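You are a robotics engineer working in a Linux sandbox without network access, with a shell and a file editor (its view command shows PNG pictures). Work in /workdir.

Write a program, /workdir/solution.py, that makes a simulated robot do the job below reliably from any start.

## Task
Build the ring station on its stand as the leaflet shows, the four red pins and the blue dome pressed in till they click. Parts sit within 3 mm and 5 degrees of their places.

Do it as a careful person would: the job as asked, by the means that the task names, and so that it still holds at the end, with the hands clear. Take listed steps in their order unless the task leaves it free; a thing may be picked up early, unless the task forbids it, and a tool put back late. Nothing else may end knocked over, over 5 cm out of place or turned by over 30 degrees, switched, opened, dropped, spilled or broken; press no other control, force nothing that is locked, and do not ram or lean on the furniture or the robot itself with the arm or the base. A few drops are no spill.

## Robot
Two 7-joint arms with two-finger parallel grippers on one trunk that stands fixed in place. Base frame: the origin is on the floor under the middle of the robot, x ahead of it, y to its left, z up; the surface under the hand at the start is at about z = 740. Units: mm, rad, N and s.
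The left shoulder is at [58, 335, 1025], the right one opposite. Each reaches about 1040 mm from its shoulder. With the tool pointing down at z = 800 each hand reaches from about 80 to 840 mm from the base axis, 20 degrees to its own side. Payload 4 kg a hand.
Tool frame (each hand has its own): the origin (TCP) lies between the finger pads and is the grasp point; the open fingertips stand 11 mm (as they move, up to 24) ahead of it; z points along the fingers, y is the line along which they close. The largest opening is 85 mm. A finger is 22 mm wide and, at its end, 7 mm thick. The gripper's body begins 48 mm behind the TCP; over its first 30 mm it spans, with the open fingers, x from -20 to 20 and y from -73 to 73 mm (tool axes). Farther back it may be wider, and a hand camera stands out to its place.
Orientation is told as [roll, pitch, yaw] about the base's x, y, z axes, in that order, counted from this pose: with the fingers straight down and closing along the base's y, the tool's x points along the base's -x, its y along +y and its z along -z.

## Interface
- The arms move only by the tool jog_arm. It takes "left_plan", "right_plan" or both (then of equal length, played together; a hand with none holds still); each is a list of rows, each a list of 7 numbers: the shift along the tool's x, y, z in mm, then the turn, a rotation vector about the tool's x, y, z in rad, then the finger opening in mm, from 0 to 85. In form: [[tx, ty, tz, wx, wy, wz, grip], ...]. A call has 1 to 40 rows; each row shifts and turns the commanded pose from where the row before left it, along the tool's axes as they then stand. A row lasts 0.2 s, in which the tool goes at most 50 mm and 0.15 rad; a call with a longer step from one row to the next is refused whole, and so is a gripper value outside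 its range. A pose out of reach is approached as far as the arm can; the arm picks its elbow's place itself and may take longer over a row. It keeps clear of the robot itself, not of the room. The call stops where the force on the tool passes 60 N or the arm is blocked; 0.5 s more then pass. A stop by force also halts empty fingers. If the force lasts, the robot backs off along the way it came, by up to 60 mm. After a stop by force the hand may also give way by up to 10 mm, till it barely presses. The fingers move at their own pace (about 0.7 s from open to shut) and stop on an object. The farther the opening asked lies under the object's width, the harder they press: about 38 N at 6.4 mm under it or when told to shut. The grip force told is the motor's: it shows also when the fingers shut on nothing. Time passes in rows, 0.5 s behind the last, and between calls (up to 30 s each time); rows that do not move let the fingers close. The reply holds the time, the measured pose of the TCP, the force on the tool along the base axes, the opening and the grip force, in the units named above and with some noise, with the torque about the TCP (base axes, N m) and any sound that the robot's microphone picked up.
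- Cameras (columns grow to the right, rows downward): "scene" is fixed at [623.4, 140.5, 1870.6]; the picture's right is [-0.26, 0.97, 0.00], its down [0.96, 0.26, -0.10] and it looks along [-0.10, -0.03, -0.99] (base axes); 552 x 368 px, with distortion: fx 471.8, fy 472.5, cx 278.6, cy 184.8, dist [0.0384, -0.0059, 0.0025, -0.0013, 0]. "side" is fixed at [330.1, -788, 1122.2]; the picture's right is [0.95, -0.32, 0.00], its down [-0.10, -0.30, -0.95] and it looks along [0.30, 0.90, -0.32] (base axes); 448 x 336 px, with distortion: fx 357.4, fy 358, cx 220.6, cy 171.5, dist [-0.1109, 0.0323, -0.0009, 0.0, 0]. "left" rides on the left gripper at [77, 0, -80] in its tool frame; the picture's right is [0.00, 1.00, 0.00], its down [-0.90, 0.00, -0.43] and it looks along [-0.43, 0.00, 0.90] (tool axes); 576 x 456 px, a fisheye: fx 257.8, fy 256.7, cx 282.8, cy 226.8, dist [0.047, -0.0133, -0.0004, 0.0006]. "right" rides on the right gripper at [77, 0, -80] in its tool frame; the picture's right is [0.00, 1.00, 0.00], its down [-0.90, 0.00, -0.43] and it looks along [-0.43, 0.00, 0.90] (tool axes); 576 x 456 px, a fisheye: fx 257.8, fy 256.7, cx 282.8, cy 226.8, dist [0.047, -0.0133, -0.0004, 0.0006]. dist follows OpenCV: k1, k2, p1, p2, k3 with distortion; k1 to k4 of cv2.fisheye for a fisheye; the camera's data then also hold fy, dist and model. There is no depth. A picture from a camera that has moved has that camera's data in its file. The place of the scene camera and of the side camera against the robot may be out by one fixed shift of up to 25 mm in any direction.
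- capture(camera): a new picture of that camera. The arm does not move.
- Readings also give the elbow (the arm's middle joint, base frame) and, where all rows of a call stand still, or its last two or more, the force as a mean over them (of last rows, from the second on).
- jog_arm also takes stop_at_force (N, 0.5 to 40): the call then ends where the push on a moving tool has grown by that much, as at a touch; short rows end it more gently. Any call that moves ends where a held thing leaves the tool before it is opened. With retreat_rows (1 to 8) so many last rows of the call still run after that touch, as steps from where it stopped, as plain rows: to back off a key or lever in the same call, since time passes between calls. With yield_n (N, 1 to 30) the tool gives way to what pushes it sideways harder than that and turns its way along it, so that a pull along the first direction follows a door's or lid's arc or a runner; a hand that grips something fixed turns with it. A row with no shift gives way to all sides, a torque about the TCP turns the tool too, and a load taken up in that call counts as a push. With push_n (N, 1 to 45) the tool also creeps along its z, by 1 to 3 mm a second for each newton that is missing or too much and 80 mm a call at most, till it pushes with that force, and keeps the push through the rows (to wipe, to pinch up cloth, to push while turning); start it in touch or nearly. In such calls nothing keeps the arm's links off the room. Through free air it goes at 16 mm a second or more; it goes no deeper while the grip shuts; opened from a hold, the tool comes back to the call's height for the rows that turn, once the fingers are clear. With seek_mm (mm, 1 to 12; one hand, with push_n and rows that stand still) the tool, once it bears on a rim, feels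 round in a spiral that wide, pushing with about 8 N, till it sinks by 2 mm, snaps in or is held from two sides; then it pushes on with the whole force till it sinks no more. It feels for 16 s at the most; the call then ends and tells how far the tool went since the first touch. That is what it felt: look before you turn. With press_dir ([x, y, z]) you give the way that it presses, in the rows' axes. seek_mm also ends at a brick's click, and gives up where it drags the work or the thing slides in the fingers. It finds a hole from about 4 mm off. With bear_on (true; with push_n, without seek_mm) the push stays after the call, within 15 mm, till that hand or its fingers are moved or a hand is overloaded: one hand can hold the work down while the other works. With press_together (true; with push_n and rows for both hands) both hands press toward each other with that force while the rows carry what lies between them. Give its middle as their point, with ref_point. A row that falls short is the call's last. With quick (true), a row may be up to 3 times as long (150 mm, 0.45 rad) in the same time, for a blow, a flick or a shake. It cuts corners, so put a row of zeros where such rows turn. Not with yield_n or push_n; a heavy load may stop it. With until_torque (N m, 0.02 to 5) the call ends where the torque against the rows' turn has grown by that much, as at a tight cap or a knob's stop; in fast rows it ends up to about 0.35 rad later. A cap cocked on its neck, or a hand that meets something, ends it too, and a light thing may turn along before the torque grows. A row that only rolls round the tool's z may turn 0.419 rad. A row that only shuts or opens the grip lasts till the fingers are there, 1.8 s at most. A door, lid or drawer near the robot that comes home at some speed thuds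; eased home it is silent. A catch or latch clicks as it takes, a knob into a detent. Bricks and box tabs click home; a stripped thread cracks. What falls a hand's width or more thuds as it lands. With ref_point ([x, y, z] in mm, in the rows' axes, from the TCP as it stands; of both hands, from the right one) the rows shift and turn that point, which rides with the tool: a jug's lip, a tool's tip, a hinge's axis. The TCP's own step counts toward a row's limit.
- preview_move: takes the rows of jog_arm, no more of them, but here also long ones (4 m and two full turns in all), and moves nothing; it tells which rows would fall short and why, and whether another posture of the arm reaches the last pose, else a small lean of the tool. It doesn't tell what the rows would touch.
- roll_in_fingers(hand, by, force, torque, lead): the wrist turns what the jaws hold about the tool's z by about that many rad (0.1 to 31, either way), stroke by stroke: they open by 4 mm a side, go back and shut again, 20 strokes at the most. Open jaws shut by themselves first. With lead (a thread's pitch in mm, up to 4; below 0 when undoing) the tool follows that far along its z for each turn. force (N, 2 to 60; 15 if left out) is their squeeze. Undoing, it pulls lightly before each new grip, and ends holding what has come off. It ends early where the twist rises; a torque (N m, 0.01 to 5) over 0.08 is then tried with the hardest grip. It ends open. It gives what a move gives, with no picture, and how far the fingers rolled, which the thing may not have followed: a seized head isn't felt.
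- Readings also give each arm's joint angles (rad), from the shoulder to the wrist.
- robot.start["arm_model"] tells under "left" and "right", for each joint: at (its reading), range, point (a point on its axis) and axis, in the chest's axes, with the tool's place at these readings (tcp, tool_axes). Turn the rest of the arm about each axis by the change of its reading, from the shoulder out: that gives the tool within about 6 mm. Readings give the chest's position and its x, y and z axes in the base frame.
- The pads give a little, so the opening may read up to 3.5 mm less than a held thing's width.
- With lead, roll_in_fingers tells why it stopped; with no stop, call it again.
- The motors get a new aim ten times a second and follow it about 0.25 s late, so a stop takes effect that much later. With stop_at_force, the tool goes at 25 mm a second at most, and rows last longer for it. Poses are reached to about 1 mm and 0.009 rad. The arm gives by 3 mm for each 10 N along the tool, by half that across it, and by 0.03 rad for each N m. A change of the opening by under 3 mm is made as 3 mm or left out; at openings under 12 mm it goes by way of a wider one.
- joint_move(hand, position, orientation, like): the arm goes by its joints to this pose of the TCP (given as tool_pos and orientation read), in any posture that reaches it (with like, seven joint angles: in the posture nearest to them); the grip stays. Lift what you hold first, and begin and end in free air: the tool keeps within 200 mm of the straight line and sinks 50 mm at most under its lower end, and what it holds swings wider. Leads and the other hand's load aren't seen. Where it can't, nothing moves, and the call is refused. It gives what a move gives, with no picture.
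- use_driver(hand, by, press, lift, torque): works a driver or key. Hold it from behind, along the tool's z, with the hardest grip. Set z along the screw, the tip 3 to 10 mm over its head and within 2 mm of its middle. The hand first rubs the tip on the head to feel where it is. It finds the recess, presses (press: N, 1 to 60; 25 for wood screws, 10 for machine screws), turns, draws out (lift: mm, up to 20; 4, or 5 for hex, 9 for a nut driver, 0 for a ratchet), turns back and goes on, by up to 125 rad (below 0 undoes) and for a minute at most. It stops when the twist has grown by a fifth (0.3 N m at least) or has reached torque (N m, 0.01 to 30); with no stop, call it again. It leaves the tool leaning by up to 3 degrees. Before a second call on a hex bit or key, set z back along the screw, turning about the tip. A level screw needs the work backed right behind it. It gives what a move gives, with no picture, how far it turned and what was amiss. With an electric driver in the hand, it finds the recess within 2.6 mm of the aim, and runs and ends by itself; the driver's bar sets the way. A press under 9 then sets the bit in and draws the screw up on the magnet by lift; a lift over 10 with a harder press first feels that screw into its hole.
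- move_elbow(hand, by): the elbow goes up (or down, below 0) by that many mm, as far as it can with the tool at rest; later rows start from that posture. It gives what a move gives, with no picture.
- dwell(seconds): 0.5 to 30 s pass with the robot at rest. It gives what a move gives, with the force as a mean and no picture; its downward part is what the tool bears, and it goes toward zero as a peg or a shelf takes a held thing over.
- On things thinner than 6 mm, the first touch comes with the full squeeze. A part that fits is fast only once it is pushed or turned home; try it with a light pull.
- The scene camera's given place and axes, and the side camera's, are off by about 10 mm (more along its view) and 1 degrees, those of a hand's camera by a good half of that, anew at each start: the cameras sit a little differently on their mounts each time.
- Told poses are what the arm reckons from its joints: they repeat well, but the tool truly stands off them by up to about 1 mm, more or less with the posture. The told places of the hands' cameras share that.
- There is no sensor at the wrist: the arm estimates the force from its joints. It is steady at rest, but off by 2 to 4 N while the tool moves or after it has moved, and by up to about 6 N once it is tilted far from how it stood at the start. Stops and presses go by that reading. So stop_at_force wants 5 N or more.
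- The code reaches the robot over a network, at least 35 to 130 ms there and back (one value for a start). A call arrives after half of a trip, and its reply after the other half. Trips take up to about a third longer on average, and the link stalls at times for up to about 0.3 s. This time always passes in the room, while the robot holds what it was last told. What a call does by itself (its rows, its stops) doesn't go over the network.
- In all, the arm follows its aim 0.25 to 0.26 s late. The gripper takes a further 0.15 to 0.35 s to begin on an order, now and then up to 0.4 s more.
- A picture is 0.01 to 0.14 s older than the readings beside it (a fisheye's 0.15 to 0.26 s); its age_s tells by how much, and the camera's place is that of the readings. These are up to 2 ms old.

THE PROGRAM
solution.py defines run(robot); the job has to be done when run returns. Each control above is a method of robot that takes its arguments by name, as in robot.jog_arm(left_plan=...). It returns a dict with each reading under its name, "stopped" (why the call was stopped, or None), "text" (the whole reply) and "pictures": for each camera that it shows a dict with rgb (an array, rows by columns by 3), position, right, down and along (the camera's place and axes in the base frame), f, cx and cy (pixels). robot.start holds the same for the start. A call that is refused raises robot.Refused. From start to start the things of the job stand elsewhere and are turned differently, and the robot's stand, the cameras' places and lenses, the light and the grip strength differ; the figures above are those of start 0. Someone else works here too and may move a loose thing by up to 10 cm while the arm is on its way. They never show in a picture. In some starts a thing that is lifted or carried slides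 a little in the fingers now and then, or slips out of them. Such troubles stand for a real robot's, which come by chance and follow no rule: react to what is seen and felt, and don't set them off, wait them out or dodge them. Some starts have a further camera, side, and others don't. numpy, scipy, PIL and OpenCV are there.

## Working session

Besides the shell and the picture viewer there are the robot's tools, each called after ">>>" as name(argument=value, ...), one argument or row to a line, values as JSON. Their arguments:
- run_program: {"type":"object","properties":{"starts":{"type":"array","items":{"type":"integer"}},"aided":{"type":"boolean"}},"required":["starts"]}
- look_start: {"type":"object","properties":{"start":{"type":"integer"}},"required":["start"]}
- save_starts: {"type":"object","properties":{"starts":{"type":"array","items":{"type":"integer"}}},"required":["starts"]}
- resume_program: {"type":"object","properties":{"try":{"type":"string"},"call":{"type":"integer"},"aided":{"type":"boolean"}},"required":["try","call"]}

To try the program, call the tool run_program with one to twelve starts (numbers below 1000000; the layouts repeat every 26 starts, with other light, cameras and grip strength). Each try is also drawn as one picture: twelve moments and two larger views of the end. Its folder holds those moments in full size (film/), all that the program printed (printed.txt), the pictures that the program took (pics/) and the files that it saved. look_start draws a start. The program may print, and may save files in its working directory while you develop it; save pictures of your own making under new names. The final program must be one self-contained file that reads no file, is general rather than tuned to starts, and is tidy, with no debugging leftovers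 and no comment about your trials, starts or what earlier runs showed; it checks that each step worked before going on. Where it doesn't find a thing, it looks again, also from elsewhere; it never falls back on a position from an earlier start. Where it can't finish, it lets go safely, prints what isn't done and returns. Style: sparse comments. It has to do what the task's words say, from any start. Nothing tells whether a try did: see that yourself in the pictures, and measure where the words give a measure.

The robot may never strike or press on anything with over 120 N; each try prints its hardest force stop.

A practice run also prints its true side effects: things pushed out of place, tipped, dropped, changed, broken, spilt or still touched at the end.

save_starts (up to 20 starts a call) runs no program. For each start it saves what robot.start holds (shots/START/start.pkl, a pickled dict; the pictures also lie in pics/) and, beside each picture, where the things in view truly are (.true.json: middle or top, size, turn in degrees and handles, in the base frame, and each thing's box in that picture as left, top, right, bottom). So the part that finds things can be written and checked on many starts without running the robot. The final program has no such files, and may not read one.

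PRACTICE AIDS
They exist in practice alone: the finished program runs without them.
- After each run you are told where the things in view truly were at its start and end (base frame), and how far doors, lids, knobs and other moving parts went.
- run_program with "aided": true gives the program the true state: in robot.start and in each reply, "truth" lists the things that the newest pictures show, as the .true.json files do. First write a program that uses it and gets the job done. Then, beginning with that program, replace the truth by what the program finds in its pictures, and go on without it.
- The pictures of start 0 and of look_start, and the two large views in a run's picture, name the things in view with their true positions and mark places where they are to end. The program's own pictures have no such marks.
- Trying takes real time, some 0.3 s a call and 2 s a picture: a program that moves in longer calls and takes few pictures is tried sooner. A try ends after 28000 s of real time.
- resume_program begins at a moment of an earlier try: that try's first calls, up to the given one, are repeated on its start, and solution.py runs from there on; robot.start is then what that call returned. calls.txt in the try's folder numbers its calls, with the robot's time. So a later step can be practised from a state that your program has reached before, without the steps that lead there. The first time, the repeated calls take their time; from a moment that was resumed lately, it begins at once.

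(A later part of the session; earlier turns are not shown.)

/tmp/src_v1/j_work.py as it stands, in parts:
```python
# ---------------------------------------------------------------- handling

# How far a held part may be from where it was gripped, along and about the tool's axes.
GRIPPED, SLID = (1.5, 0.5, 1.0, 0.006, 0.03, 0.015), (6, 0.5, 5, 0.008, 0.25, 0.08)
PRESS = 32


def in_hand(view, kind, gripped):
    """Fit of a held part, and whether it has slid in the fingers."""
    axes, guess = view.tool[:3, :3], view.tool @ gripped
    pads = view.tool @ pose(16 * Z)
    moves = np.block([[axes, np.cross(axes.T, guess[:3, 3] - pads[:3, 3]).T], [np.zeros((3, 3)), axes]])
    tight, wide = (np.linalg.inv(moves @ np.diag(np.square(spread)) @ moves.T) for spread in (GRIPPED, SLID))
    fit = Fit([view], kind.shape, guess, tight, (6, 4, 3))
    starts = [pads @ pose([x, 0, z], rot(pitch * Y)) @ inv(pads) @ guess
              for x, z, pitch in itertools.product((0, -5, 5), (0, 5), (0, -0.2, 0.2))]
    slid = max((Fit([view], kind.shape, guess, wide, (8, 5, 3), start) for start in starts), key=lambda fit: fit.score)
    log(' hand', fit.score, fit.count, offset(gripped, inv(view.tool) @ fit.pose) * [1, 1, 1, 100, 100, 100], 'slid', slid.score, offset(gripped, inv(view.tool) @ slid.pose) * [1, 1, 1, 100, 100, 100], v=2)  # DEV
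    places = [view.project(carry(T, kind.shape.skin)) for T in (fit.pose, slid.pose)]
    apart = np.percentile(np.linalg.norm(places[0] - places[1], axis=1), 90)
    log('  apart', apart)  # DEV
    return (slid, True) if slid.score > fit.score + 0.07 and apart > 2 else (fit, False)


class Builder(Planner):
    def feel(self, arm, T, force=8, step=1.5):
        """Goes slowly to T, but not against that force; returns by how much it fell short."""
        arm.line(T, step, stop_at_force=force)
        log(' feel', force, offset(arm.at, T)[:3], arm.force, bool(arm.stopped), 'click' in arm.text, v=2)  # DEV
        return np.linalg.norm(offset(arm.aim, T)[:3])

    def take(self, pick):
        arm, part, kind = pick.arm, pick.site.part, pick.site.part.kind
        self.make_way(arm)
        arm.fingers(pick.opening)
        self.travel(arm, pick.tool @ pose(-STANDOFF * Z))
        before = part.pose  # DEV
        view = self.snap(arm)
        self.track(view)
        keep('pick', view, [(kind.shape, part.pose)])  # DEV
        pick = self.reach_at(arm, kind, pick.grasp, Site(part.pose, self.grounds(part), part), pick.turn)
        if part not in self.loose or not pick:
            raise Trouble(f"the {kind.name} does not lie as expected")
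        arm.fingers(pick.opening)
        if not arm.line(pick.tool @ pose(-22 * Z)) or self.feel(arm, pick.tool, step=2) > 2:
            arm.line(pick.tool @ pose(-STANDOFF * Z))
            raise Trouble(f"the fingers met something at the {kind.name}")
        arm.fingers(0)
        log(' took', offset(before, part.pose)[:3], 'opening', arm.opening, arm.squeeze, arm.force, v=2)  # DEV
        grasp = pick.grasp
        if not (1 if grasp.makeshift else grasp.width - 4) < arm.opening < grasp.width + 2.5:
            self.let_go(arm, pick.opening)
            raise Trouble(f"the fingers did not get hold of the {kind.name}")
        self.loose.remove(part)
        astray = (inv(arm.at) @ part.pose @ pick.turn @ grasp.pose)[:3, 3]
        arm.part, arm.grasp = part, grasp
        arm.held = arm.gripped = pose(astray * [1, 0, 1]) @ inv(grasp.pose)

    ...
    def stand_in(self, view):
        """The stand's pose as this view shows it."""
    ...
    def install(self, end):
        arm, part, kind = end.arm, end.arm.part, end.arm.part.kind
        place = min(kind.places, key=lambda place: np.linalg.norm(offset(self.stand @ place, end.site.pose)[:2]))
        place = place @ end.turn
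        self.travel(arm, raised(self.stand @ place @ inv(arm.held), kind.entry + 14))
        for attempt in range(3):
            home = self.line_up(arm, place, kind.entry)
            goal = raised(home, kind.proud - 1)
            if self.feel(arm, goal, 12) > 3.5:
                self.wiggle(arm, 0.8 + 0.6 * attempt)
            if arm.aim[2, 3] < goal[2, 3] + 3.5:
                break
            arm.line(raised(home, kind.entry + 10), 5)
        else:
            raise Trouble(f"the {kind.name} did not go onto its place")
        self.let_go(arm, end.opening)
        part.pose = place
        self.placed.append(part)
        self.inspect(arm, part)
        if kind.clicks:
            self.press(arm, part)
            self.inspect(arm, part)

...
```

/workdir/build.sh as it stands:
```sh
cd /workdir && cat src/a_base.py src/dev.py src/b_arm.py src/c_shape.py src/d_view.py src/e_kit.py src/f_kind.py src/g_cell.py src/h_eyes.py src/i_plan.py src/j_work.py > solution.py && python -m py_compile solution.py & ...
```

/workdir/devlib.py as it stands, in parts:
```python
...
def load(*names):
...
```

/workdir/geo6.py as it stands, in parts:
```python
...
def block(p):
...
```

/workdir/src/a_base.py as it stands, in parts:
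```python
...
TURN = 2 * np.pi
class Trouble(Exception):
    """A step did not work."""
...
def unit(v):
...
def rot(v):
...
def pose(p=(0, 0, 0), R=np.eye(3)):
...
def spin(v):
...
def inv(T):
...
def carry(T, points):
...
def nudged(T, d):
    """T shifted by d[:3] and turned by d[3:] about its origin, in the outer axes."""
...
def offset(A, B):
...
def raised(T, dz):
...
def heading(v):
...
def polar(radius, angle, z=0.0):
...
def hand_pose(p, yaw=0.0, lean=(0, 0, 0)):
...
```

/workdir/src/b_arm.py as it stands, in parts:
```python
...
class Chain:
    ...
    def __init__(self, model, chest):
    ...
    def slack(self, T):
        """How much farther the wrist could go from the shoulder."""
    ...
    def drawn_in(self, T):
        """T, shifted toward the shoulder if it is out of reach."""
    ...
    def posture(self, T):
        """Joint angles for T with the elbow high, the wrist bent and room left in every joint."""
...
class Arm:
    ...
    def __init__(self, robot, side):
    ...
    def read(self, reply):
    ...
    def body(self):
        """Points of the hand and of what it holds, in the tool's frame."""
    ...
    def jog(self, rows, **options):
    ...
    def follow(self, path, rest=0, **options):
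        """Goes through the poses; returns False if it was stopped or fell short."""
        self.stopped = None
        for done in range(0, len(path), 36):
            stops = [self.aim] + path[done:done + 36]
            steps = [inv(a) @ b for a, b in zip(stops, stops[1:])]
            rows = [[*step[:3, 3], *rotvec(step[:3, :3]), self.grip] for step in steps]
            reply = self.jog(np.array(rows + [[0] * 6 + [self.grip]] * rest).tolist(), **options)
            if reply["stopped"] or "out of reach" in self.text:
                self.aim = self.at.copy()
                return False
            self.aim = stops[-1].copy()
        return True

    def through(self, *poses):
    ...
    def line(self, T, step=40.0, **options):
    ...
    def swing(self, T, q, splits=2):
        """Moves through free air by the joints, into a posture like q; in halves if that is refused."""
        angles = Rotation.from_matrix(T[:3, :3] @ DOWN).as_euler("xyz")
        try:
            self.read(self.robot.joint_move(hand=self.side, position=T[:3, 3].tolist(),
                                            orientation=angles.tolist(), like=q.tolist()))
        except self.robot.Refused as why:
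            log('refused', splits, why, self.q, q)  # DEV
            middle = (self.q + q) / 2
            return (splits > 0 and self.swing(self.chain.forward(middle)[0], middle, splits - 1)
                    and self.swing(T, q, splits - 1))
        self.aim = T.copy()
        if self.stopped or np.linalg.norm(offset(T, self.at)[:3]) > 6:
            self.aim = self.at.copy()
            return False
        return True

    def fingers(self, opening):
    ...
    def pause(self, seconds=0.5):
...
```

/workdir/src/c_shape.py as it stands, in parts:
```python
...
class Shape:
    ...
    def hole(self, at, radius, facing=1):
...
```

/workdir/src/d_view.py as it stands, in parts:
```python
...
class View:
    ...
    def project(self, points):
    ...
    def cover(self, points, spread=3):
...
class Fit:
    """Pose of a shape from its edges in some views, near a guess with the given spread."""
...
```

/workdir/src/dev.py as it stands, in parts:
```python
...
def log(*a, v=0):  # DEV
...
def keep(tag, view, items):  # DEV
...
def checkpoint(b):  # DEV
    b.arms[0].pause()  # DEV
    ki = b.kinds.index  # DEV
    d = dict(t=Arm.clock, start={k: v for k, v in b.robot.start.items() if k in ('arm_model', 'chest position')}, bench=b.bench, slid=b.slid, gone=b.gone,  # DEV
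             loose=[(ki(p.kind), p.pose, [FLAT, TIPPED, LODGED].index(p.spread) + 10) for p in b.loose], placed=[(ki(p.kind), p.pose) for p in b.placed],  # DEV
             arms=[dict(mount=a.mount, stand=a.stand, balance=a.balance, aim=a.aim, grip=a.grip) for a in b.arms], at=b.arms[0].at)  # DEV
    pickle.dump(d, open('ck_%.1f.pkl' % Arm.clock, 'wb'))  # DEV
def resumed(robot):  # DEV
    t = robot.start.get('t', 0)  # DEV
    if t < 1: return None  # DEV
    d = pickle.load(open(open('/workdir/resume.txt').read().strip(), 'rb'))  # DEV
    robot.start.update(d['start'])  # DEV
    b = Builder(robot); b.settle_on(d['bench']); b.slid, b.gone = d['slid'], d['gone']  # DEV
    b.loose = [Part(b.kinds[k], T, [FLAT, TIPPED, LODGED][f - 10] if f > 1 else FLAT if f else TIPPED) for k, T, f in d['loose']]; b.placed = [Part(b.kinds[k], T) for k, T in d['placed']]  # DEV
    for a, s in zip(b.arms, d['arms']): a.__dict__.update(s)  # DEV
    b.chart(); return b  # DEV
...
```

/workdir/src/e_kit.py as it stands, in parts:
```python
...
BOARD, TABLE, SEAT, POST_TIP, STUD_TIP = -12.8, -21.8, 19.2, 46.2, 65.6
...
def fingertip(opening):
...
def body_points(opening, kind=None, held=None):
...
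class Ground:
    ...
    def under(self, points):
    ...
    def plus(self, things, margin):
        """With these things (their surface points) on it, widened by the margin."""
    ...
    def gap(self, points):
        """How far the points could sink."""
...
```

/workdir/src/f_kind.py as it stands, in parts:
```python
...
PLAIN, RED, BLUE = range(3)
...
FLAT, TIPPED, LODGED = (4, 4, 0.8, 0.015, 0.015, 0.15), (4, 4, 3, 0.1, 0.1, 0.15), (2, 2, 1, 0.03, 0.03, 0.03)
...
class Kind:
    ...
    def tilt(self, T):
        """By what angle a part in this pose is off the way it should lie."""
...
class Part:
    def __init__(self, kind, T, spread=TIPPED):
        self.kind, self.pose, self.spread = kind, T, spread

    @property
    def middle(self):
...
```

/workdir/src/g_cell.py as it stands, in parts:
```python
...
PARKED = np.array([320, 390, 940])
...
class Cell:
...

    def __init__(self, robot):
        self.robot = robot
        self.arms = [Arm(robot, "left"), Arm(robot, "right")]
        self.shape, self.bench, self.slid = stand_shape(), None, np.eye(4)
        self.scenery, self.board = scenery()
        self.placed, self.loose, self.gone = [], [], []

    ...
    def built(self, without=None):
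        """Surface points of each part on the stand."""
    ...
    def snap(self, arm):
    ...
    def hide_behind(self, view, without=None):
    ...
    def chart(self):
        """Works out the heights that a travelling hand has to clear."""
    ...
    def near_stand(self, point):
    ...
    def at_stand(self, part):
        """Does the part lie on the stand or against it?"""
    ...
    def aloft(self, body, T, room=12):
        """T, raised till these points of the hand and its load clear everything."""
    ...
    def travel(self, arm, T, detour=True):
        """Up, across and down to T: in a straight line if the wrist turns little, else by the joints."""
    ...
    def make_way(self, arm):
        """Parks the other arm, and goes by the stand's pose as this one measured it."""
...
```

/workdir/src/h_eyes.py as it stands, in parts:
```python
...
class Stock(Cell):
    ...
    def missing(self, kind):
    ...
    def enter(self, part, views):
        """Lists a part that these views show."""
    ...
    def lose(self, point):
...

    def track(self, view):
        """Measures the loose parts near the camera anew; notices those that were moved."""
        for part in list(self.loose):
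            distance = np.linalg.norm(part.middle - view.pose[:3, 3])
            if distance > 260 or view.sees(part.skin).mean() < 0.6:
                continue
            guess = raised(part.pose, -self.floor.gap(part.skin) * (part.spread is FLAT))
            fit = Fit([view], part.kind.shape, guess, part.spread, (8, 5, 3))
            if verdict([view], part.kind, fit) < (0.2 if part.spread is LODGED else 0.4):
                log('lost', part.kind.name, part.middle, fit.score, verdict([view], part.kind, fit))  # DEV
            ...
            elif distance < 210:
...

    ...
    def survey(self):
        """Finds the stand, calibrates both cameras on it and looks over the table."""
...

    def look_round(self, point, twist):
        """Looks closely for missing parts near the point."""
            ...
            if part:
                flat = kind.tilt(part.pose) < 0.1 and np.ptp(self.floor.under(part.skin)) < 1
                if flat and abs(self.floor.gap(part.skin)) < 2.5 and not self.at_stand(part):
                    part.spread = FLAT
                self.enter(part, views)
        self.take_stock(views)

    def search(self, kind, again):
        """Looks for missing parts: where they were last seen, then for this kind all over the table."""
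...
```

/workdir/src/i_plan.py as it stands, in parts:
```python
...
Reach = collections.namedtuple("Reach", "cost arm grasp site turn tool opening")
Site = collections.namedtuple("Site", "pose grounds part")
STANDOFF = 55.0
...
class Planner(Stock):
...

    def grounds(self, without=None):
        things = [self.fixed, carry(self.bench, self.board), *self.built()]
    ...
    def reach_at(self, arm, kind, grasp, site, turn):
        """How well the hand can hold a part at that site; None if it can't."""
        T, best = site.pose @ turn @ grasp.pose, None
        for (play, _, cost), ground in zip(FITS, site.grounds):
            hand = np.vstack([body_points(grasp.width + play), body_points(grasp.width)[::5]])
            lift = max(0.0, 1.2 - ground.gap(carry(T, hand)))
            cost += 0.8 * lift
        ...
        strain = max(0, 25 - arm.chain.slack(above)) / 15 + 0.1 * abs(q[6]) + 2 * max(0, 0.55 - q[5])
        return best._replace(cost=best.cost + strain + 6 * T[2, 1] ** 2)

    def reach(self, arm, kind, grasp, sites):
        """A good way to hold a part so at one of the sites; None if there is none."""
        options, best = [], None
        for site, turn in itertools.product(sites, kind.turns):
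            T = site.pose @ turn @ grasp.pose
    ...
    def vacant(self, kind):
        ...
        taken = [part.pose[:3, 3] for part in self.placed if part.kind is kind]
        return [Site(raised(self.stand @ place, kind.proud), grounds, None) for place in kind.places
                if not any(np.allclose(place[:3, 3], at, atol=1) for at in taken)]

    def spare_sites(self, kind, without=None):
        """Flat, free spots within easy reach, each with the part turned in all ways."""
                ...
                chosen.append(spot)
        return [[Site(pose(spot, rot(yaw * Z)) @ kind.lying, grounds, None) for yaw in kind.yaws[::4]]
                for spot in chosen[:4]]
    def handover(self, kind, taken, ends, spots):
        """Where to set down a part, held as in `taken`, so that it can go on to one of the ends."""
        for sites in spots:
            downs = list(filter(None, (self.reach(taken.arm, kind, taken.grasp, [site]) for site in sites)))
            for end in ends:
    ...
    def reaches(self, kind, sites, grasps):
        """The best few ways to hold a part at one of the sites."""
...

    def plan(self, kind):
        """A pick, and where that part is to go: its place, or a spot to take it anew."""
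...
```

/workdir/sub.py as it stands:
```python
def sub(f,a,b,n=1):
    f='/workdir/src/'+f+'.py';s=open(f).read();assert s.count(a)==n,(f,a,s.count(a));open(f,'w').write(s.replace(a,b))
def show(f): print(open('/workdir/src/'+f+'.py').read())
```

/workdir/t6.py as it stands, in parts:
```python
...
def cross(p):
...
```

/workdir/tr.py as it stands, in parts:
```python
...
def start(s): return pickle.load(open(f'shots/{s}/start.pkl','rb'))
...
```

```bash
cd /workdir; python - <<'E'
from sub import sub
sub('b_arm','''            if reply["stopped"] or "out of reach" in self.text:
                self.aim = self.at.copy()
                return False
            self.aim = stops[-1].copy()
        return True
''','''            short = reply["stopped"] or "out of reach" in self.text
            self.aim = (self.at if short else stops[-1]).copy()
            self.mind_load()
            if short:
                return False
        return True

    def mind_load(self):
        if self.part and (self.opening < 1 or "left the tool" in self.text):
            raise Trouble(f"the {self.part.kind.name} slipped out of the fingers")
''')
sub('b_arm','''        self.aim = T.copy()
        if self.stopped or np.linalg.norm(offset(T, self.at)[:3]) > 6:
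            self.aim = self.at.copy()
            return False
        return True
''','''        short = self.stopped or np.linalg.norm(offset(T, self.at)[:3]) > 6
        self.aim = (self.at if short else T).copy()
        self.mind_load()
        return not short
''')
sub('f_kind','''        self.kind, self.pose, self.spread = kind, T, spread
''','''        self.kind, self.pose, self.spread = kind, T, spread
        self.fast = not kind.clicks
''')
sub('dev',"placed=[(ki(p.kind), p.pose) for p in b.placed],  # DEV\n             arms","placed=[(ki(p.kind), p.pose) for p in b.placed], fast=[p.fast for p in b.placed],  # DEV\n             arms")
sub('dev',"    for a, s in zip(b.arms","    for p, f in zip(b.placed, d.get('fast', [True] * 20)): p.fast = f  # DEV\n    for a, s in zip(b.arms")
# ---- planner
sub('i_plan','''    def grounds(self, without=None):''','''    def __init__(self, robot):
        super().__init__(robot)
        self.snags = collections.Counter()

    def grounds(self, without=None):''')
sub('i_plan','''        T, best = site.pose @ turn @ grasp.pose, None
        for (play''','''        T, best = site.pose @ turn @ grasp.pose, None
        if np.linalg.norm((T[:3, 3] - PARKED * [1, -arm.sign, 1])[:2]) < 240:
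            return None
        for (play''')
sub('i_plan','''        return best._replace(cost=best.cost + strain + 6 * T[2, 1] ** 2)''','''        snags = sum(max(0, self.snags[choice] - 1) for choice in (arm, grasp, site.part))
        return best._replace(cost=best.cost + strain + snags + 6 * T[2, 1] ** 2)''')
s=open('/workdir/src/i_plan.py').read()
a=s.index('    def plan(self, kind):')
s=s[:a]+'''    def lay(self, arm, kind, grasp, spots, limit=2.0):
        """Where to set a held part down, as nearly the way it should lie as the hand allows."""
        end = self.reach(arm, kind, grasp, sum(spots, []))
        if end:
            return end
        turned = [hand_pose(0 * Z) @ spin(pitch * Y) @ spin(roll * X) @ inv(grasp.pose)
                  for pitch in np.linspace(-1, 1, 11) for roll in (0, -0.25, 0.25, -0.5, 0.5)]
        for T in sorted((T for T in turned if kind.tilt(T) < limit), key=kind.tilt):
            skin = carry(T, kind.shape.skin)
            T = pose(-np.r_[skin[:, :2].mean(0), skin[:, 2].min()]) @ T
            sites = [site._replace(pose=pose(site.pose[:3, 3] - kind.lying[:3, 3], rot(yaw * Z)) @ T)
                     for site, *_ in spots[:2] for yaw in np.arange(12 if kind.order <= 4 else 8) * 2.4]
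            end = self.reach(arm, kind, grasp, sites, kind.turns[:1])
            if end:
                return end._replace(cost=end.cost + 1 + 4 * kind.tilt(T))
        return None

    def rescue(self, site):
        """A plan for a part that no ordinary grasp serves: any hold, then as good a way to lay it down."""
        kind, spots, plans = site.part.kind, self.spare_sites(site.part.kind, site.part), []

        def promise(grasp):
            return 3 * max(0, np.arccos(-grasp.pose[2, 2]) - 1) * (kind.paint != RED)

        picks = filter(None, (self.reach(arm, kind, grasp, [site]) for grasp in kind.rescues for arm in self.arms))
        for pick in sorted(picks, key=lambda pick: pick.cost + pick.grasp.cost + promise(pick.grasp))[:8]:
            end = self.lay(pick.arm, kind, pick.grasp, spots)
            if end:
                above = carry(end.site.pose, kind.shape.skin)[:, 2].max() - carry(end.tool, 20 * Z)[2]
                plans.append((5 + pick.cost + pick.grasp.cost + end.cost + max(0, above) / 25, pick, end))
        return plans

    def plan(self, kind):
        """A pick, and where that part is to go: its place, or a spot to take it anew."""
        strays = [part for part in self.loose if part.spread is LODGED and (self.at_stand(part) or part.kind is kind)]
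        sites = [Site(part.pose, self.grounds(part), part)
                 for part in strays[:1] or [part for part in self.loose if part.kind is kind]]
        if not sites:
            raise Trouble(f"no {kind.name} is to be seen")
        due, kind = kind, sites[0].part.kind
        vacant, plans = self.vacant(kind), []
        exact = [grasp for grasp in kind.grasps if not grasp.makeshift]
        for grasp, arm in itertools.product(exact * (kind is due), self.arms):
            if plans and min(plans, key=first)[0] < grasp.cost + 0.3:
                break
            pick = self.reach(arm, kind, grasp, sites)
            end = pick and self.reach(arm, kind, grasp, vacant)
            if end:
                plans.append((grasp.cost + pick.cost + end.cost, pick, end))
        if not plans or min(plans, key=first)[0] > 6:
            ends = self.reaches(kind, vacant, exact)
            for pick in self.reaches(kind, sites, kind.grasps):
                way = self.handover(kind, pick, ends, self.spare_sites(kind, pick.site.part))
                if way:
                    plans.append((3 + pick.cost + pick.grasp.cost + way[0], pick, way[1]))
                    break
        for site in sites:
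            plans = plans or self.rescue(site)
        if not plans:
            raise Trouble(f"found no way to take the {kind.name}")
        cost, pick, end = min(plans, key=first)
        log('plan', kind.name, pick.arm.side, 'cost', cost, 'g', (kind.grasps + kind.rescues).index(pick.grasp), 'from', pick.tool[:3, 3], pick.tool[:3, 2], pick.opening, 'to', end.tool[:3, 3], end.tool[:3, 2], 'tilt', kind.tilt(end.site.pose @ end.turn))  # DEV
        return pick, end


'''
open('/workdir/src/i_plan.py','w').write(s)
sub('i_plan','''    def reach(self, arm, kind, grasp, sites):''','''    def reach(self, arm, kind, grasp, sites, turns=None):''')
sub('i_plan','''itertools.product(sites, kind.turns):''','''itertools.product(sites, turns or kind.turns):''')
sub('i_plan','''(self.reach(taken.arm, kind, taken.grasp, [site]) for site in sites)''','''(self.reach(taken.arm, kind, taken.grasp, [site]) for site in sites)''')

open('/workdir/src/j_work.py','w').write('''# ---------------------------------------------------------------- handling

# How far a held part may be from where it was gripped, along and about the tool's axes.
GRIPPED, SLID = (1.5, 0.5, 1.0, 0.006, 0.03, 0.015), (6, 0.5, 5, 0.008, 0.25, 0.08)
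HARDEST_PRESS = 36
TRIES_PER_PART = 14


def in_hand(view, kind, gripped):
    """Fit of a held part, and whether it has slid in the fingers."""
    axes, guess = view.tool[:3, :3], view.tool @ gripped
    pads = view.tool @ pose(16 * Z)
    moves = np.block([[axes, np.cross(axes.T, guess[:3, 3] - pads[:3, 3]).T], [np.zeros((3, 3)), axes]])
    tight, wide = (np.linalg.inv(moves @ np.diag(np.square(spread)) @ moves.T) for spread in (GRIPPED, SLID))
    fit = Fit([view], kind.shape, guess, tight, (6, 4, 3))
    log(' hand', fit.score, fit.count, offset(gripped, inv(view.tool) @ fit.pose) * [1, 1, 1, 100, 100, 100], v=2)  # DEV
    if kind.paint == RED:
        return fit, False  # A pin's tilt does not show from here; it is felt at the hole.
    starts = [pads @ pose([x, 0, z], rot(pitch * Y)) @ inv(pads) @ guess
              for x, z, pitch in itertools.product((0, -5, 5), (0, 5), (0, -0.2, 0.2, -0.45, 0.45))]
    slid = max((Fit([view], kind.shape, guess, wide, (8, 5, 3), start) for start in starts), key=lambda fit: fit.score)
    places = [view.project(carry(T, kind.shape.skin)) for T in (fit.pose, slid.pose)]
    apart = np.percentile(np.linalg.norm(places[0] - places[1], axis=1), 90)
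    if slid.score > fit.score + 0.05: log('  slid', slid.score, offset(gripped, inv(view.tool) @ slid.pose) * [1, 1, 1, 100, 100, 100], 'apart', apart)  # DEV
    return (slid, True) if slid.score > fit.score + 0.07 and apart > 2 else (fit, False)


class Builder(Planner):
    def feel(self, arm, T, force=8, step=1.5):
        """Goes slowly to T, but not against that force; returns by how much the hand fell short."""
        way = unit(offset(arm.aim, T)[:3])
        arm.line(T, step, stop_at_force=force)
        log(' feel', force, offset(arm.at, T)[:3], arm.force, bool(arm.stopped), v=2)  # DEV
        return offset(arm.at, T)[:3] @ way

    def take(self, pick):
        arm, part, kind = pick.arm, pick.site.part, pick.site.part.kind
        self.make_way(arm)
        arm.fingers(pick.opening)
        self.travel(arm, pick.tool @ pose(-STANDOFF * Z))
        before = part.pose  # DEV
        view = self.snap(arm)
        self.hide_behind(view)
        self.track(view)
        keep('pick', view, [(kind.shape, part.pose)])  # DEV
        pick = self.reach_at(arm, kind, pick.grasp, Site(part.pose, self.grounds(part), part), pick.turn)
        if part not in self.loose or not pick:
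            raise Trouble(f"the {kind.name} does not lie as expected")
        arm.fingers(pick.opening)
        near = pick.tool @ pose((-STANDOFF if part.spread is LODGED else -22) * Z)
        if not arm.line(near) or self.feel(arm, pick.tool, step=2) > 3:
            arm.line(pick.tool @ pose(-STANDOFF * Z), 10)
            self.doubt(part)
            raise Trouble(f"the fingers met something at the {kind.name}")
        arm.fingers(0)
        log(' took', offset(before, part.pose)[:3], 'opening', arm.opening, arm.squeeze, arm.force, v=2)  # DEV
        grasp = pick.grasp
        least, most = (1, grasp.width + 4) if grasp.makeshift else (grasp.width - 4, grasp.width + 2.5)
        if not least < arm.opening < most:
            self.let_go(arm, pick.opening)
            self.doubt(part)
            raise Trouble(f"the fingers did not get hold of the {kind.name}")
        self.loose.remove(part)
        astray = (inv(arm.at) @ part.pose @ pick.turn @ grasp.pose)[:3, 3]
        arm.part, arm.grasp = part, grasp
        arm.held = arm.gripped = pose(astray * [1, 0, 1]) @ inv(grasp.pose)
        if part.spread is LODGED and self.at_stand(part):
            self.work_loose(arm, pick.opening)
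        self.chart()

    def work_loose(self, arm, opening):
        """Draws the held part out from under whatever overhangs it, and lifts it gently."""
        skin, hand = arm.part.skin[::2], carry(arm.aim, body_points(arm.opening))
        roof, stand = self.floor.plus(self.built(), 2), self.floor.plus([self.fixed], 0)
        both = stand.plus(self.built(), 0)
        shifts = [0 * X] + [polar(far, angle, 1) for far in range(6, 50, 4) for angle in np.arange(24) * TURN / 24]
        for shift in shifts:
            if roof.gap(skin + shift) > -14 and (not shift.any() or all(
                    both.gap(hand + share * shift) > 0 and stand.gap(skin + share * shift) > -4 for share in (0.3, 0.6, 1))):
                break
        else:
            shift = shifts[0]
        log(' loose', shift)  # DEV
        if shift.any() and self.feel(arm, pose(shift) @ arm.aim, 6) > 4 or self.feel(arm, raised(arm.aim, 50), 7, 3) > 6:
            kind = arm.part.kind
            self.lose(carry(arm.at @ arm.held, kind.middle))
            self.let_go(arm, opening)
            raise Trouble(f"the {kind.name} is caught on the stand")

    def let_go(self, arm, opening):
        arm.fingers(opening)
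        arm.part = None
        arm.line(arm.chain.drawn_in(raised(arm.aim, 40)), 20)

    def sight(self, arm):
        """Takes a picture and measures from it how the part sits in the hand."""
        view, kind = self.snap(arm), arm.part.kind
        arm.mind_load()
        fit, slid = in_hand(view, kind, arm.gripped)
        keep('hand', view, [(kind.shape, fit.pose)])  # DEV
        if fit.score < 0.3:
            raise Trouble(f"the {kind.name} is not in the hand as expected")
        arm.held = inv(view.tool) @ fit.pose
        if slid:
            arm.gripped = arm.held
        view.cover(carry(fit.pose, kind.shape.skin))
        return view

    def line_up(self, arm, place, height):
        """Brings the held part over its place by sight; returns the aim at which it would be home."""
        for step in range(4):
            view = self.sight(arm)
            self.hide_behind(view)
            home = self.stand_in([view]) @ place @ inv(arm.held)
            miss = offset(view.tool @ arm.held, home @ arm.held)
            home = nudged(arm.aim, offset(view.tool, home))
            log(' miss', miss * [1, 1, 1, 100, 100, 100], v=2)  # DEV
            near = step and np.linalg.norm(miss[:2]) < 0.8 and np.linalg.norm(miss[3:]) < 0.02
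            if not arm.through(*(raised(home, height + above) for above in ((2.5,) if near else (10, 7, 4.5)))):
                raise Trouble(f"could not bring the {arm.part.kind.name} over its place")
            if near:
                break
        return home

    def wiggle(self, arm, radius):
        """Presses down lightly while the hand goes round in a small spiral."""
        share = np.linspace(0, 1, 22)
        steps = np.diff(polar(radius * np.minimum(1.4 * share, 6 - 6 * share).clip(0, 1), 2.5 * TURN * share), axis=0)
        axes = arm.aim[:3, :3]
        arm.jog([[*(step @ axes), 0, 0, 0, arm.grip] for step in steps], push_n=10, press_dir=(-Z @ axes).tolist())
        log(' wiggle', offset(arm.aim, arm.at)[:3], arm.force, arm.stopped)  # DEV
        arm.aim = raised(arm.aim, arm.at[2, 3] - arm.aim[2, 3])
        arm.mind_load()

    def install(self, end):
        arm, part, kind = end.arm, end.arm.part, end.arm.part.kind
        place = min(kind.places, key=lambda place: np.linalg.norm(offset(self.stand @ place, end.site.pose)[:2]))
        dev_drop(self, arm, raised(self.stand @ place @ end.turn @ inv(arm.held), kind.entry + 14))  # DEV
        self.travel(arm, raised(self.stand @ place @ end.turn @ inv(arm.held), kind.entry + 14))
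        beyond, leeway = (7, 5) if kind.proud else (1, 3)
        for attempt in range(3):
            home = self.line_up(arm, place @ end.turn, kind.entry)
            high = self.feel(arm, raised(home, kind.proud - beyond), 12 - 4 * bool(kind.proud)) - beyond
            if high < -leeway:
                arm.line(raised(home, kind.entry + 10), 5)
                raise Trouble(f"the {kind.name} went past its hole")
            if high > leeway:
                self.wiggle(arm, 0.8 + 0.6 * attempt)
            if arm.at[2, 3] < home[2, 3] + kind.proud + leeway:
                break
            arm.line(raised(home, kind.entry + 10), 5)
        else:
            raise Trouble(f"the {kind.name} did not go onto its place")
        arm.line(raised(arm.aim, max(0, arm.at[2, 3] - arm.aim[2, 3] - 1)))
        self.let_go(arm, end.opening)
        part.pose = place
        self.placed.append(part)
        if not kind.proud and not self.sits(arm, part):
            self.doubt(part)
            raise Trouble(f"the {kind.name} does not sit on its place")

    def sits(self, arm, part):
        """Does a picture show the part on its place?"""
        view = self.snap(arm)
        keep('placed', view, [])  # DEV
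        self.hide_behind(view, part)
        bare = view.depth
        self.hide_behind(view)
        seat = self.stand_in([view]) @ part.pose
        view.depth = bare
        fit = Fit([view], part.kind.shape, seat, (0.5, 0.5, 5, 0.03, 0.03, 0.02), (10, 6, 3))
        keep(None, view, [(part.kind.shape, fit.pose)])  # DEV
        off = offset(seat, fit.pose)
        log(' placed', fit.score, off * [1, 1, 1, 100, 100, 100], v=1)  # DEV
        return fit.score > 0.38 and off[2] < 4.5 + 2 * part.kind.clicks and np.linalg.norm(off[3:5]) < 0.06

    def pressing_pose(self, top, again):
        """The hand that can press most nearly upright there, and its pose with the shut fingertips on that point."""
        options = []
        for arm, lean in itertools.product(self.arms, (0, 0.1, 0.2, 0.3, 0.45)):
            away = unit((top - arm.chain.shoulder) * [1, 1, 0])
            T = hand_pose(top, heading(-away) + np.pi / 2 * (again % 2) * (lean == 0), lean * np.cross(away, Z))
            T = T @ pose([10 * (lean > 0), 0, -fingertip(0)])
            if arm.chain.slack(T) > 20 and arm.chain.posture(raised(T, 30)) is not None:
                options.append((lean + np.linalg.norm(arm.aim[:3, 3] - top) / 3000 + 0.1 * self.snags[arm], arm, T))
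        if not options:
            raise Trouble("no hand reaches the spot to press on")
        return min(options, key=first)[1:]

    def press(self, part, again):
        """Presses the part home till it clicks. The arm's give is steered out, as a push askew would jam it."""
        top = np.r_[part.pose[:2, 3], part.skin[:, 2].max()]
        arm, _ = self.pressing_pose(carry(self.stand, top), again)
        self.make_way(arm)
        arm, T = self.pressing_pose(carry(self.stand, top), again)
        self.make_way(arm)
        self.snags[arm] += 1
        arm.fingers(0)
        self.travel(arm, raised(T, part.kind.proud + 9))
        arm.pause()
        free = arm.force[2]
        for _ in range(30):
            arm.shift(-1.2 * offset(T, arm.at)[:3] * [1, 1, 0] - 2.5 * Z, step=2, rest=1)
            high, force = offset(T, arm.at)[2], arm.force[2] - free
            part.fast |= high < 5 and ("snap" in arm.text or "click" in arm.text)
            log('   step', offset(T, arm.aim)[:3], offset(T, arm.at)[:3], force, [l for l in arm.text.splitlines() if 'heard' in l])  # DEV
            if force > (14 if part.fast else HARDEST_PRESS) or high < -5:
                break
        part.fast |= abs(high) < 2 and force > HARDEST_PRESS and again > 1
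        log(' press', arm.side, T[:3, 2], part.fast, high, force)  # DEV
        arm.line(raised(T, high + 2), 8)
        arm.line(raised(T, 30))
        if not part.fast:
            if high < -5 or again > 2:
                self.doubt(part)
            raise Trouble(f"the {part.kind.name} did not click")

    def set_down(self, end, unsure):
        """Lays the held part on a spare spot; `unsure` if it is not known how it will lie."""
        arm, part = end.arm, end.arm.part
        lying = end.site.pose @ end.turn
        self.travel(arm, raised(lying @ inv(arm.held), 25))
        if not unsure:
            self.sight(arm)
            arm.line(raised(lying @ inv(arm.held), 10))
        self.feel(arm, raised(lying @ inv(arm.held), -0.5))
        high_up = self.floor.gap(carry(arm.aim, body_points(80))) > 25
        self.let_go(arm, 80 if high_up else end.opening + 4)
        if unsure:
            self.lose(carry(lying, part.kind.middle) * [1, 1, 0] + (self.bench[2, 3] + BOARD) * Z)
        else:
            part.pose, part.spread = lying, FLAT
            self.loose.append(part)
            view = self.snap(arm)
            self.track(view)
            keep('down', view, [(part.kind.shape, self.loose[-1].pose)])  # DEV

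    def recover(self):
        """After a mishap: lifts the hands clear and frees them."""
        for arm in self.arms:
            arm.pause(1)
            if arm.part and arm.opening < 1:
                self.lose(carry(arm.at @ arm.held, arm.part.kind.middle) * [1, 1, 0] + self.bench[2, 3] * Z)
                arm.part = None
            arm.line(arm.chain.drawn_in(self.aloft(arm.body(), arm.aim)), 15)
            if arm.part:
                end = self.lay(arm, arm.part.kind, arm.grasp, self.spare_sites(arm.part.kind))
                if not end:
                    raise Trouble(f"found no spot to lay the {arm.part.kind.name} down")
                self.set_down(end, True)

    def advance(self, kind, again):
        """One move toward having all parts of this kind in place."""
        if self.gone or self.missing(kind) and not any(part.kind is kind for part in self.loose):
            self.search(kind, again)
            self.count_seated(kind)
        unpressed = [part for part in self.placed if not part.fast]
        if unpressed:
            self.press(unpressed[0], self.snags[unpressed[0], "pressed"])
        elif self.vacant(kind):
            pick, end = self.plan(kind)
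            self.snags.update([pick.arm, pick.grasp, pick.site.part])
            self.take(pick)
            if end.site.pose[2, 3] > self.bench[2, 3] + 15 and self.near_stand(end.site.pose[:3, 3]) and kind.tilt(end.site.pose) < 9:
                self.install(end)
            else:
                self.set_down(end, pick.grasp.makeshift)

    def made(self, kind):
        return sum(part.kind is kind and part.fast for part in self.placed)

    def add_all(self, kind):
        tries, trouble = 0, None
        while self.made(kind) < kind.count:
            if tries > TRIES_PER_PART:
                raise trouble or Trouble(f"the {kind.name} could not be brought to its place")
            before = self.made(kind)
            try:
                if trouble:
                    self.recover()
                trouble = None
                checkpoint(self)  # DEV
                self.advance(kind, tries)
            except Trouble as mishap:
                log('TROUBLE', mishap)  # DEV
                trouble = mishap
            tries += 1
            if self.made(kind) > before:
                tries = 0
                self.snags.clear()

    def build(self):
        if self.bench is None: self.survey()  # DEV
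        for kind in self.kinds:
            self.add_all(kind)

    def withdraw(self):
        """Lays down whatever is held and takes the hands out of the way."""
        for step in (self.recover, *(functools.partial(self.park, arm) for arm in self.arms)):
            try:
                step()
            except Trouble as trouble:
                print("while clearing the hands:", trouble)


def run(robot):
    builder = Builder(robot)
    if robot.start.get('t', 0) > 1: builder = resumed(robot)  # DEV
    try:
        builder.build()
    except Trouble as trouble:
        left = [f"{kind.count - builder.made(kind)} x {kind.name}" for kind in builder.kinds
                if builder.made(kind) < kind.count]
        print(f"Stopped, as {trouble}. Not in place: {', '.join(left)}.")
    if builder.bench is not None:
        builder.withdraw()
''')
# sites know whether they are a place on the stand
sub('i_plan','''Site = collections.namedtuple("Site", "pose grounds part")''','''Site = collections.namedtuple("Site", "pose grounds part place", defaults=[None, None])''')
sub('i_plan','''Site(raised(self.stand @ place, kind.proud), grounds, None)''','''Site(raised(self.stand @ place, kind.proud), grounds, place=place)''')
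sub('i_plan','''@ kind.lying, grounds, None)''','''@ kind.lying, grounds)''')
sub('j_work','''            if end.site.pose[2, 3] > self.bench[2, 3] + 15 and self.near_stand(end.site.pose[:3, 3]) and kind.tilt(end.site.pose) < 9:
''','''            if end.site.place is not None:
''')
sub('j_work','''        place = min(kind.places, key=lambda place: np.linalg.norm(offset(self.stand @ place, end.site.pose)[:2]))
''','''        place = end.site.place
''')
sub('j_work','''self.press(unpressed[0], self.snags[unpressed[0], "pressed"])''','''self.press(unpressed[0])''')
sub('j_work','''    def press(self, part, again):''','''    def press(self, part):''')
sub('j_work','''        arm, _ = self.pressing_pose(carry(self.stand, top), again)
        self.make_way(arm)
        arm, T = self.pressing_pose(carry(self.stand, top), again)
        self.make_way(arm)
        self.snags[arm] += 1
''','''        again, spot = self.snags["press"], carry(self.stand, top)
        arm, T = self.pressing_pose(spot, again)
        self.snags.update(["press", ("press", arm)])
        self.make_way(arm)
        T = pose(carry(self.stand, top) - spot) @ T
''')
sub('j_work','''0.1 * self.snags[arm], arm, T''','''0.1 * self.snags["press", arm], arm, T''')
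sub('i_plan','''    def spare_sites(''','''    def count_seated(self, kind):
        """Counts those parts as placed that were found sitting on a place."""
        for part, site in itertools.product(list(self.loose), self.vacant(kind)):
            offs = [offset(site.pose @ turn, part.pose) for turn in kind.turns if part.kind is kind]
            if any(np.hypot(*off[:2]) < 3 and -kind.proud - 3 < off[2] < 4 and np.linalg.norm(off[3:5]) < 0.08
                   and abs(off[5]) < (0.06 if kind.order <= 4 else 0.25) for off in offs):
                log('seated', kind.name)  # DEV
                part.pose = site.place
                self.loose.remove(part)
                self.placed.append(part)

    def spare_sites(''')
sub('h_eyes','''    def track(self, view):''','''    def doubt(self, part):
        """Forgets what was known of a part, so that it is looked for anew."""
        if part in self.placed:
            self.placed.remove(part)
            self.lose(carry(self.stand, part.middle))
        else:
            self.loose.remove(part)
            self.lose(part.middle)

    def track(self, view):''')
sub('h_eyes','''                self.loose.remove(part)
                self.lose(part.middle)
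            elif''','''                self.doubt(part)
            elif''')
open('/workdir/src/dev.py','a').write('''def dev_drop(b, arm, T):  # DEV
    import json  # DEV
    if not hasattr(b, 'rng'): b.rng, b.drops = np.random.default_rng(int(1000 * abs(arm.at[0, 3]) + Arm.clock * 10)), json.load(open('/workdir/drops.json'))  # DEV
    kind = arm.part.kind  # DEV
    if b.rng.random() > b.drops.get(kind.name, 0) or getattr(b, 'dropped', None) == len(b.placed): return  # DEV
    b.dropped = len(b.placed); d = offset(arm.aim, T); way = unit(d[:3] * [1, 1, 0]); back = max(0, b.rng.uniform(-30, 170)); back = min(back, np.linalg.norm(d[:2]))  # DEV
    P = nudged(arm.aim, d * (1 - back / np.linalg.norm(d[:2]))) if back else T  # DEV
    if back: P = b.aloft(arm.body(), pose(-40 * way) @ P)  # DEV
    if arm.chain.posture(b.aloft(arm.body(), P)) is None: return  # DEV
    b.travel(arm, P); v = way * b.rng.uniform(3, 18) * (back > 0)  # DEV
    if back: arm.line(b.aloft(arm.body(), pose(40 * way) @ P) if 0 else raised(P, b.aloft(arm.body(), pose(4 * v) @ P)[2, 3] - P[2, 3]))  # DEV
    arm.grip = arm.opening + 16; part, arm.part = arm.part, None; arm.follow([pose(v * (i + 1)) @ arm.aim for i in range(4)])  # DEV
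    at = arm.at.copy(); arm.pause(1); arm.line(arm.chain.drawn_in(raised(arm.aim, 50))); arm.fingers(0); b.lose(carry(at @ arm.held, kind.middle) * [1, 1, 0] + b.bench[2, 3] * Z)  # DEV
    raise Trouble('DEV drop of %s back %.0f' % (kind.name, back))  # DEV
''')
E
echo '{}' > drops.json; sh build.sh; export OMP_NUM_THREADS=1; (timeout 500 python sim.py 0 1 3 4 7 21 > /tmp/s1.txt 2>&1 &) ; timeout 500 python sim.py 2 5 6 8 9 10 > /tmp/s2.txt 2>&1; sleep 5; cat /tmp/s1.txt /tmp/s2.txt
```

```text
1870 solution.py
0 10s bea l0 l0 l0 l3 | bea r0 l1 r1 r*3 l0 | pin r1 r*0 l1 r*3(58 w46) r1 r*3(76 w46) r1 | cro l1 | dru l0 | dom r0
1 5s bea l0 r0 l1 r3 | bea l0 r0 r1 r5 | pin r1 r1 r1 r1 | cro l1 | dru l0 | dom r0
3 8s bea l0 l0 l1 r1 | bea r0 r0 r0 r1 | pin r2 r*0 r1 r*2 l1 r*2(38 w46) l1 | cro l2 | dru l1 | dom r0
4 8s bea l0 l0 l3 l4 | bea l0 r0 r1 r3 | pin r1 l2 r*0 l1 r*0 l1 | cro l1 | dru l1 | dom l1
7 6s bea l0 l0 l0 l1 | bea l0 l0 r0 l1 | pin r1 r4 r*0 l1 r*4(91 w46) l1 | cro l1 | dru l1 | dom l0
21 8s bea l0 r0 l0 l1 | bea r0 r0 r0 r1 | pin r1 r*0 r1 r*2(25 w46) l1 r*3(91 w46) l1 | cro l1 | dru l0 | dom r0
2 8s bea l0 l0 l0 l1 | bea l0 r0 r1 r*3 l1 | pin r1 r1 r*2 r1 r*3(20 w5) r1 | cro l1 | dru l1 | dom r0
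5 10s bea l0 l1 r2 l*1 l1 | bea r0 r0 r1 r*1 r2 | pin r2 r*2(31 w5) r1 r*3(82 w18) l1 r*3(38 w46) r1 | cro l1 | dru l0 | dom r0
6 5s bea l0 l0 l0 r1 | bea l0 r0 r1 r1 | pin r1 r1 r2 r2 | cro l1 | dru l0 | dom r0
8 7s bea l0 l0 l1 l3 | bea r0 r1 l2 r*2 l0 | pin r1 r1 r*0 l1 r*5(38 w46) l1 | cro l1 | dru l0 | dom r0
9 7s bea r0 r0 l0 l1 | bea r0 r0 r0 r1 | pin r1 r*1 l1 r*1 l1 r*2(39 w46) l1 | cro l1 | dru l0 | dom r0
10 7s bea l0 l0 l0 l1 | bea r0 r0 r1 r2 | pin r1 l*2(21 w5) l1 r1 r*2 r1 | cro l1 | dru l0 | dom l0
```

```bash
cd /workdir; python - <<'E'
from sub import sub
sub('h_eyes','''                flat = kind.tilt(part.pose) < 0.1 and np.ptp(self.floor.under(part.skin)) < 1
                if flat and abs(self.floor.gap(part.skin)) < 2.5 and not self.at_stand(part):
                    part.spread = FLAT
                self.enter(part, views)
''','''                self.level(part)
                self.enter(part, views)
''')
sub('h_eyes','''    def look_round(self, point, twist):''','''    def level(self, part):
        """Takes a part that seems to lie flat and free as lying exactly so."""
        kind, skin = part.kind, part.skin
        if (kind.tilt(part.pose) < 0.1 and np.ptp(self.floor.under(skin)) < 1 and abs(self.floor.gap(skin)) < 2.5
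                and not self.at_stand(part)):
            axis = np.abs(kind.lying[2, ::2]).argmin() * 2
            T = spin((heading(part.pose[:3, axis]) - heading(kind.lying[:3, axis])) * Z) @ kind.lying
            T = pose(part.middle - carry(T, kind.middle)) @ T
            part.pose, part.spread = raised(T, -self.floor.gap(carry(T, kind.shape.skin))), FLAT

    def look_round(self, point, twist):''')
E
sh build.sh; cat > st.sh <<'E'
# usage: st.sh NNN -> short story of each run of that batch
cd /workdir; for r in runs/$1_*; do echo "== $r $(tail -1 $r/log.txt | cut -d' ' -f1)s clicks $(grep -c 'press.*True' $r/log.txt) takes $(grep -c took $r/log.txt)"; grep -E "${2:-TROUBLE|rummage|truth|seated|refused|failed|wiggle|slid}" $r/log.txt | sed -E 's/([0-9]\.[0-9])[0-9]([],])/\1\2/g; s/, / /g; s/\.0([] ])/\1/g' | cut -c1-${W:-150}; done
E
```

```text
1878 solution.py
```

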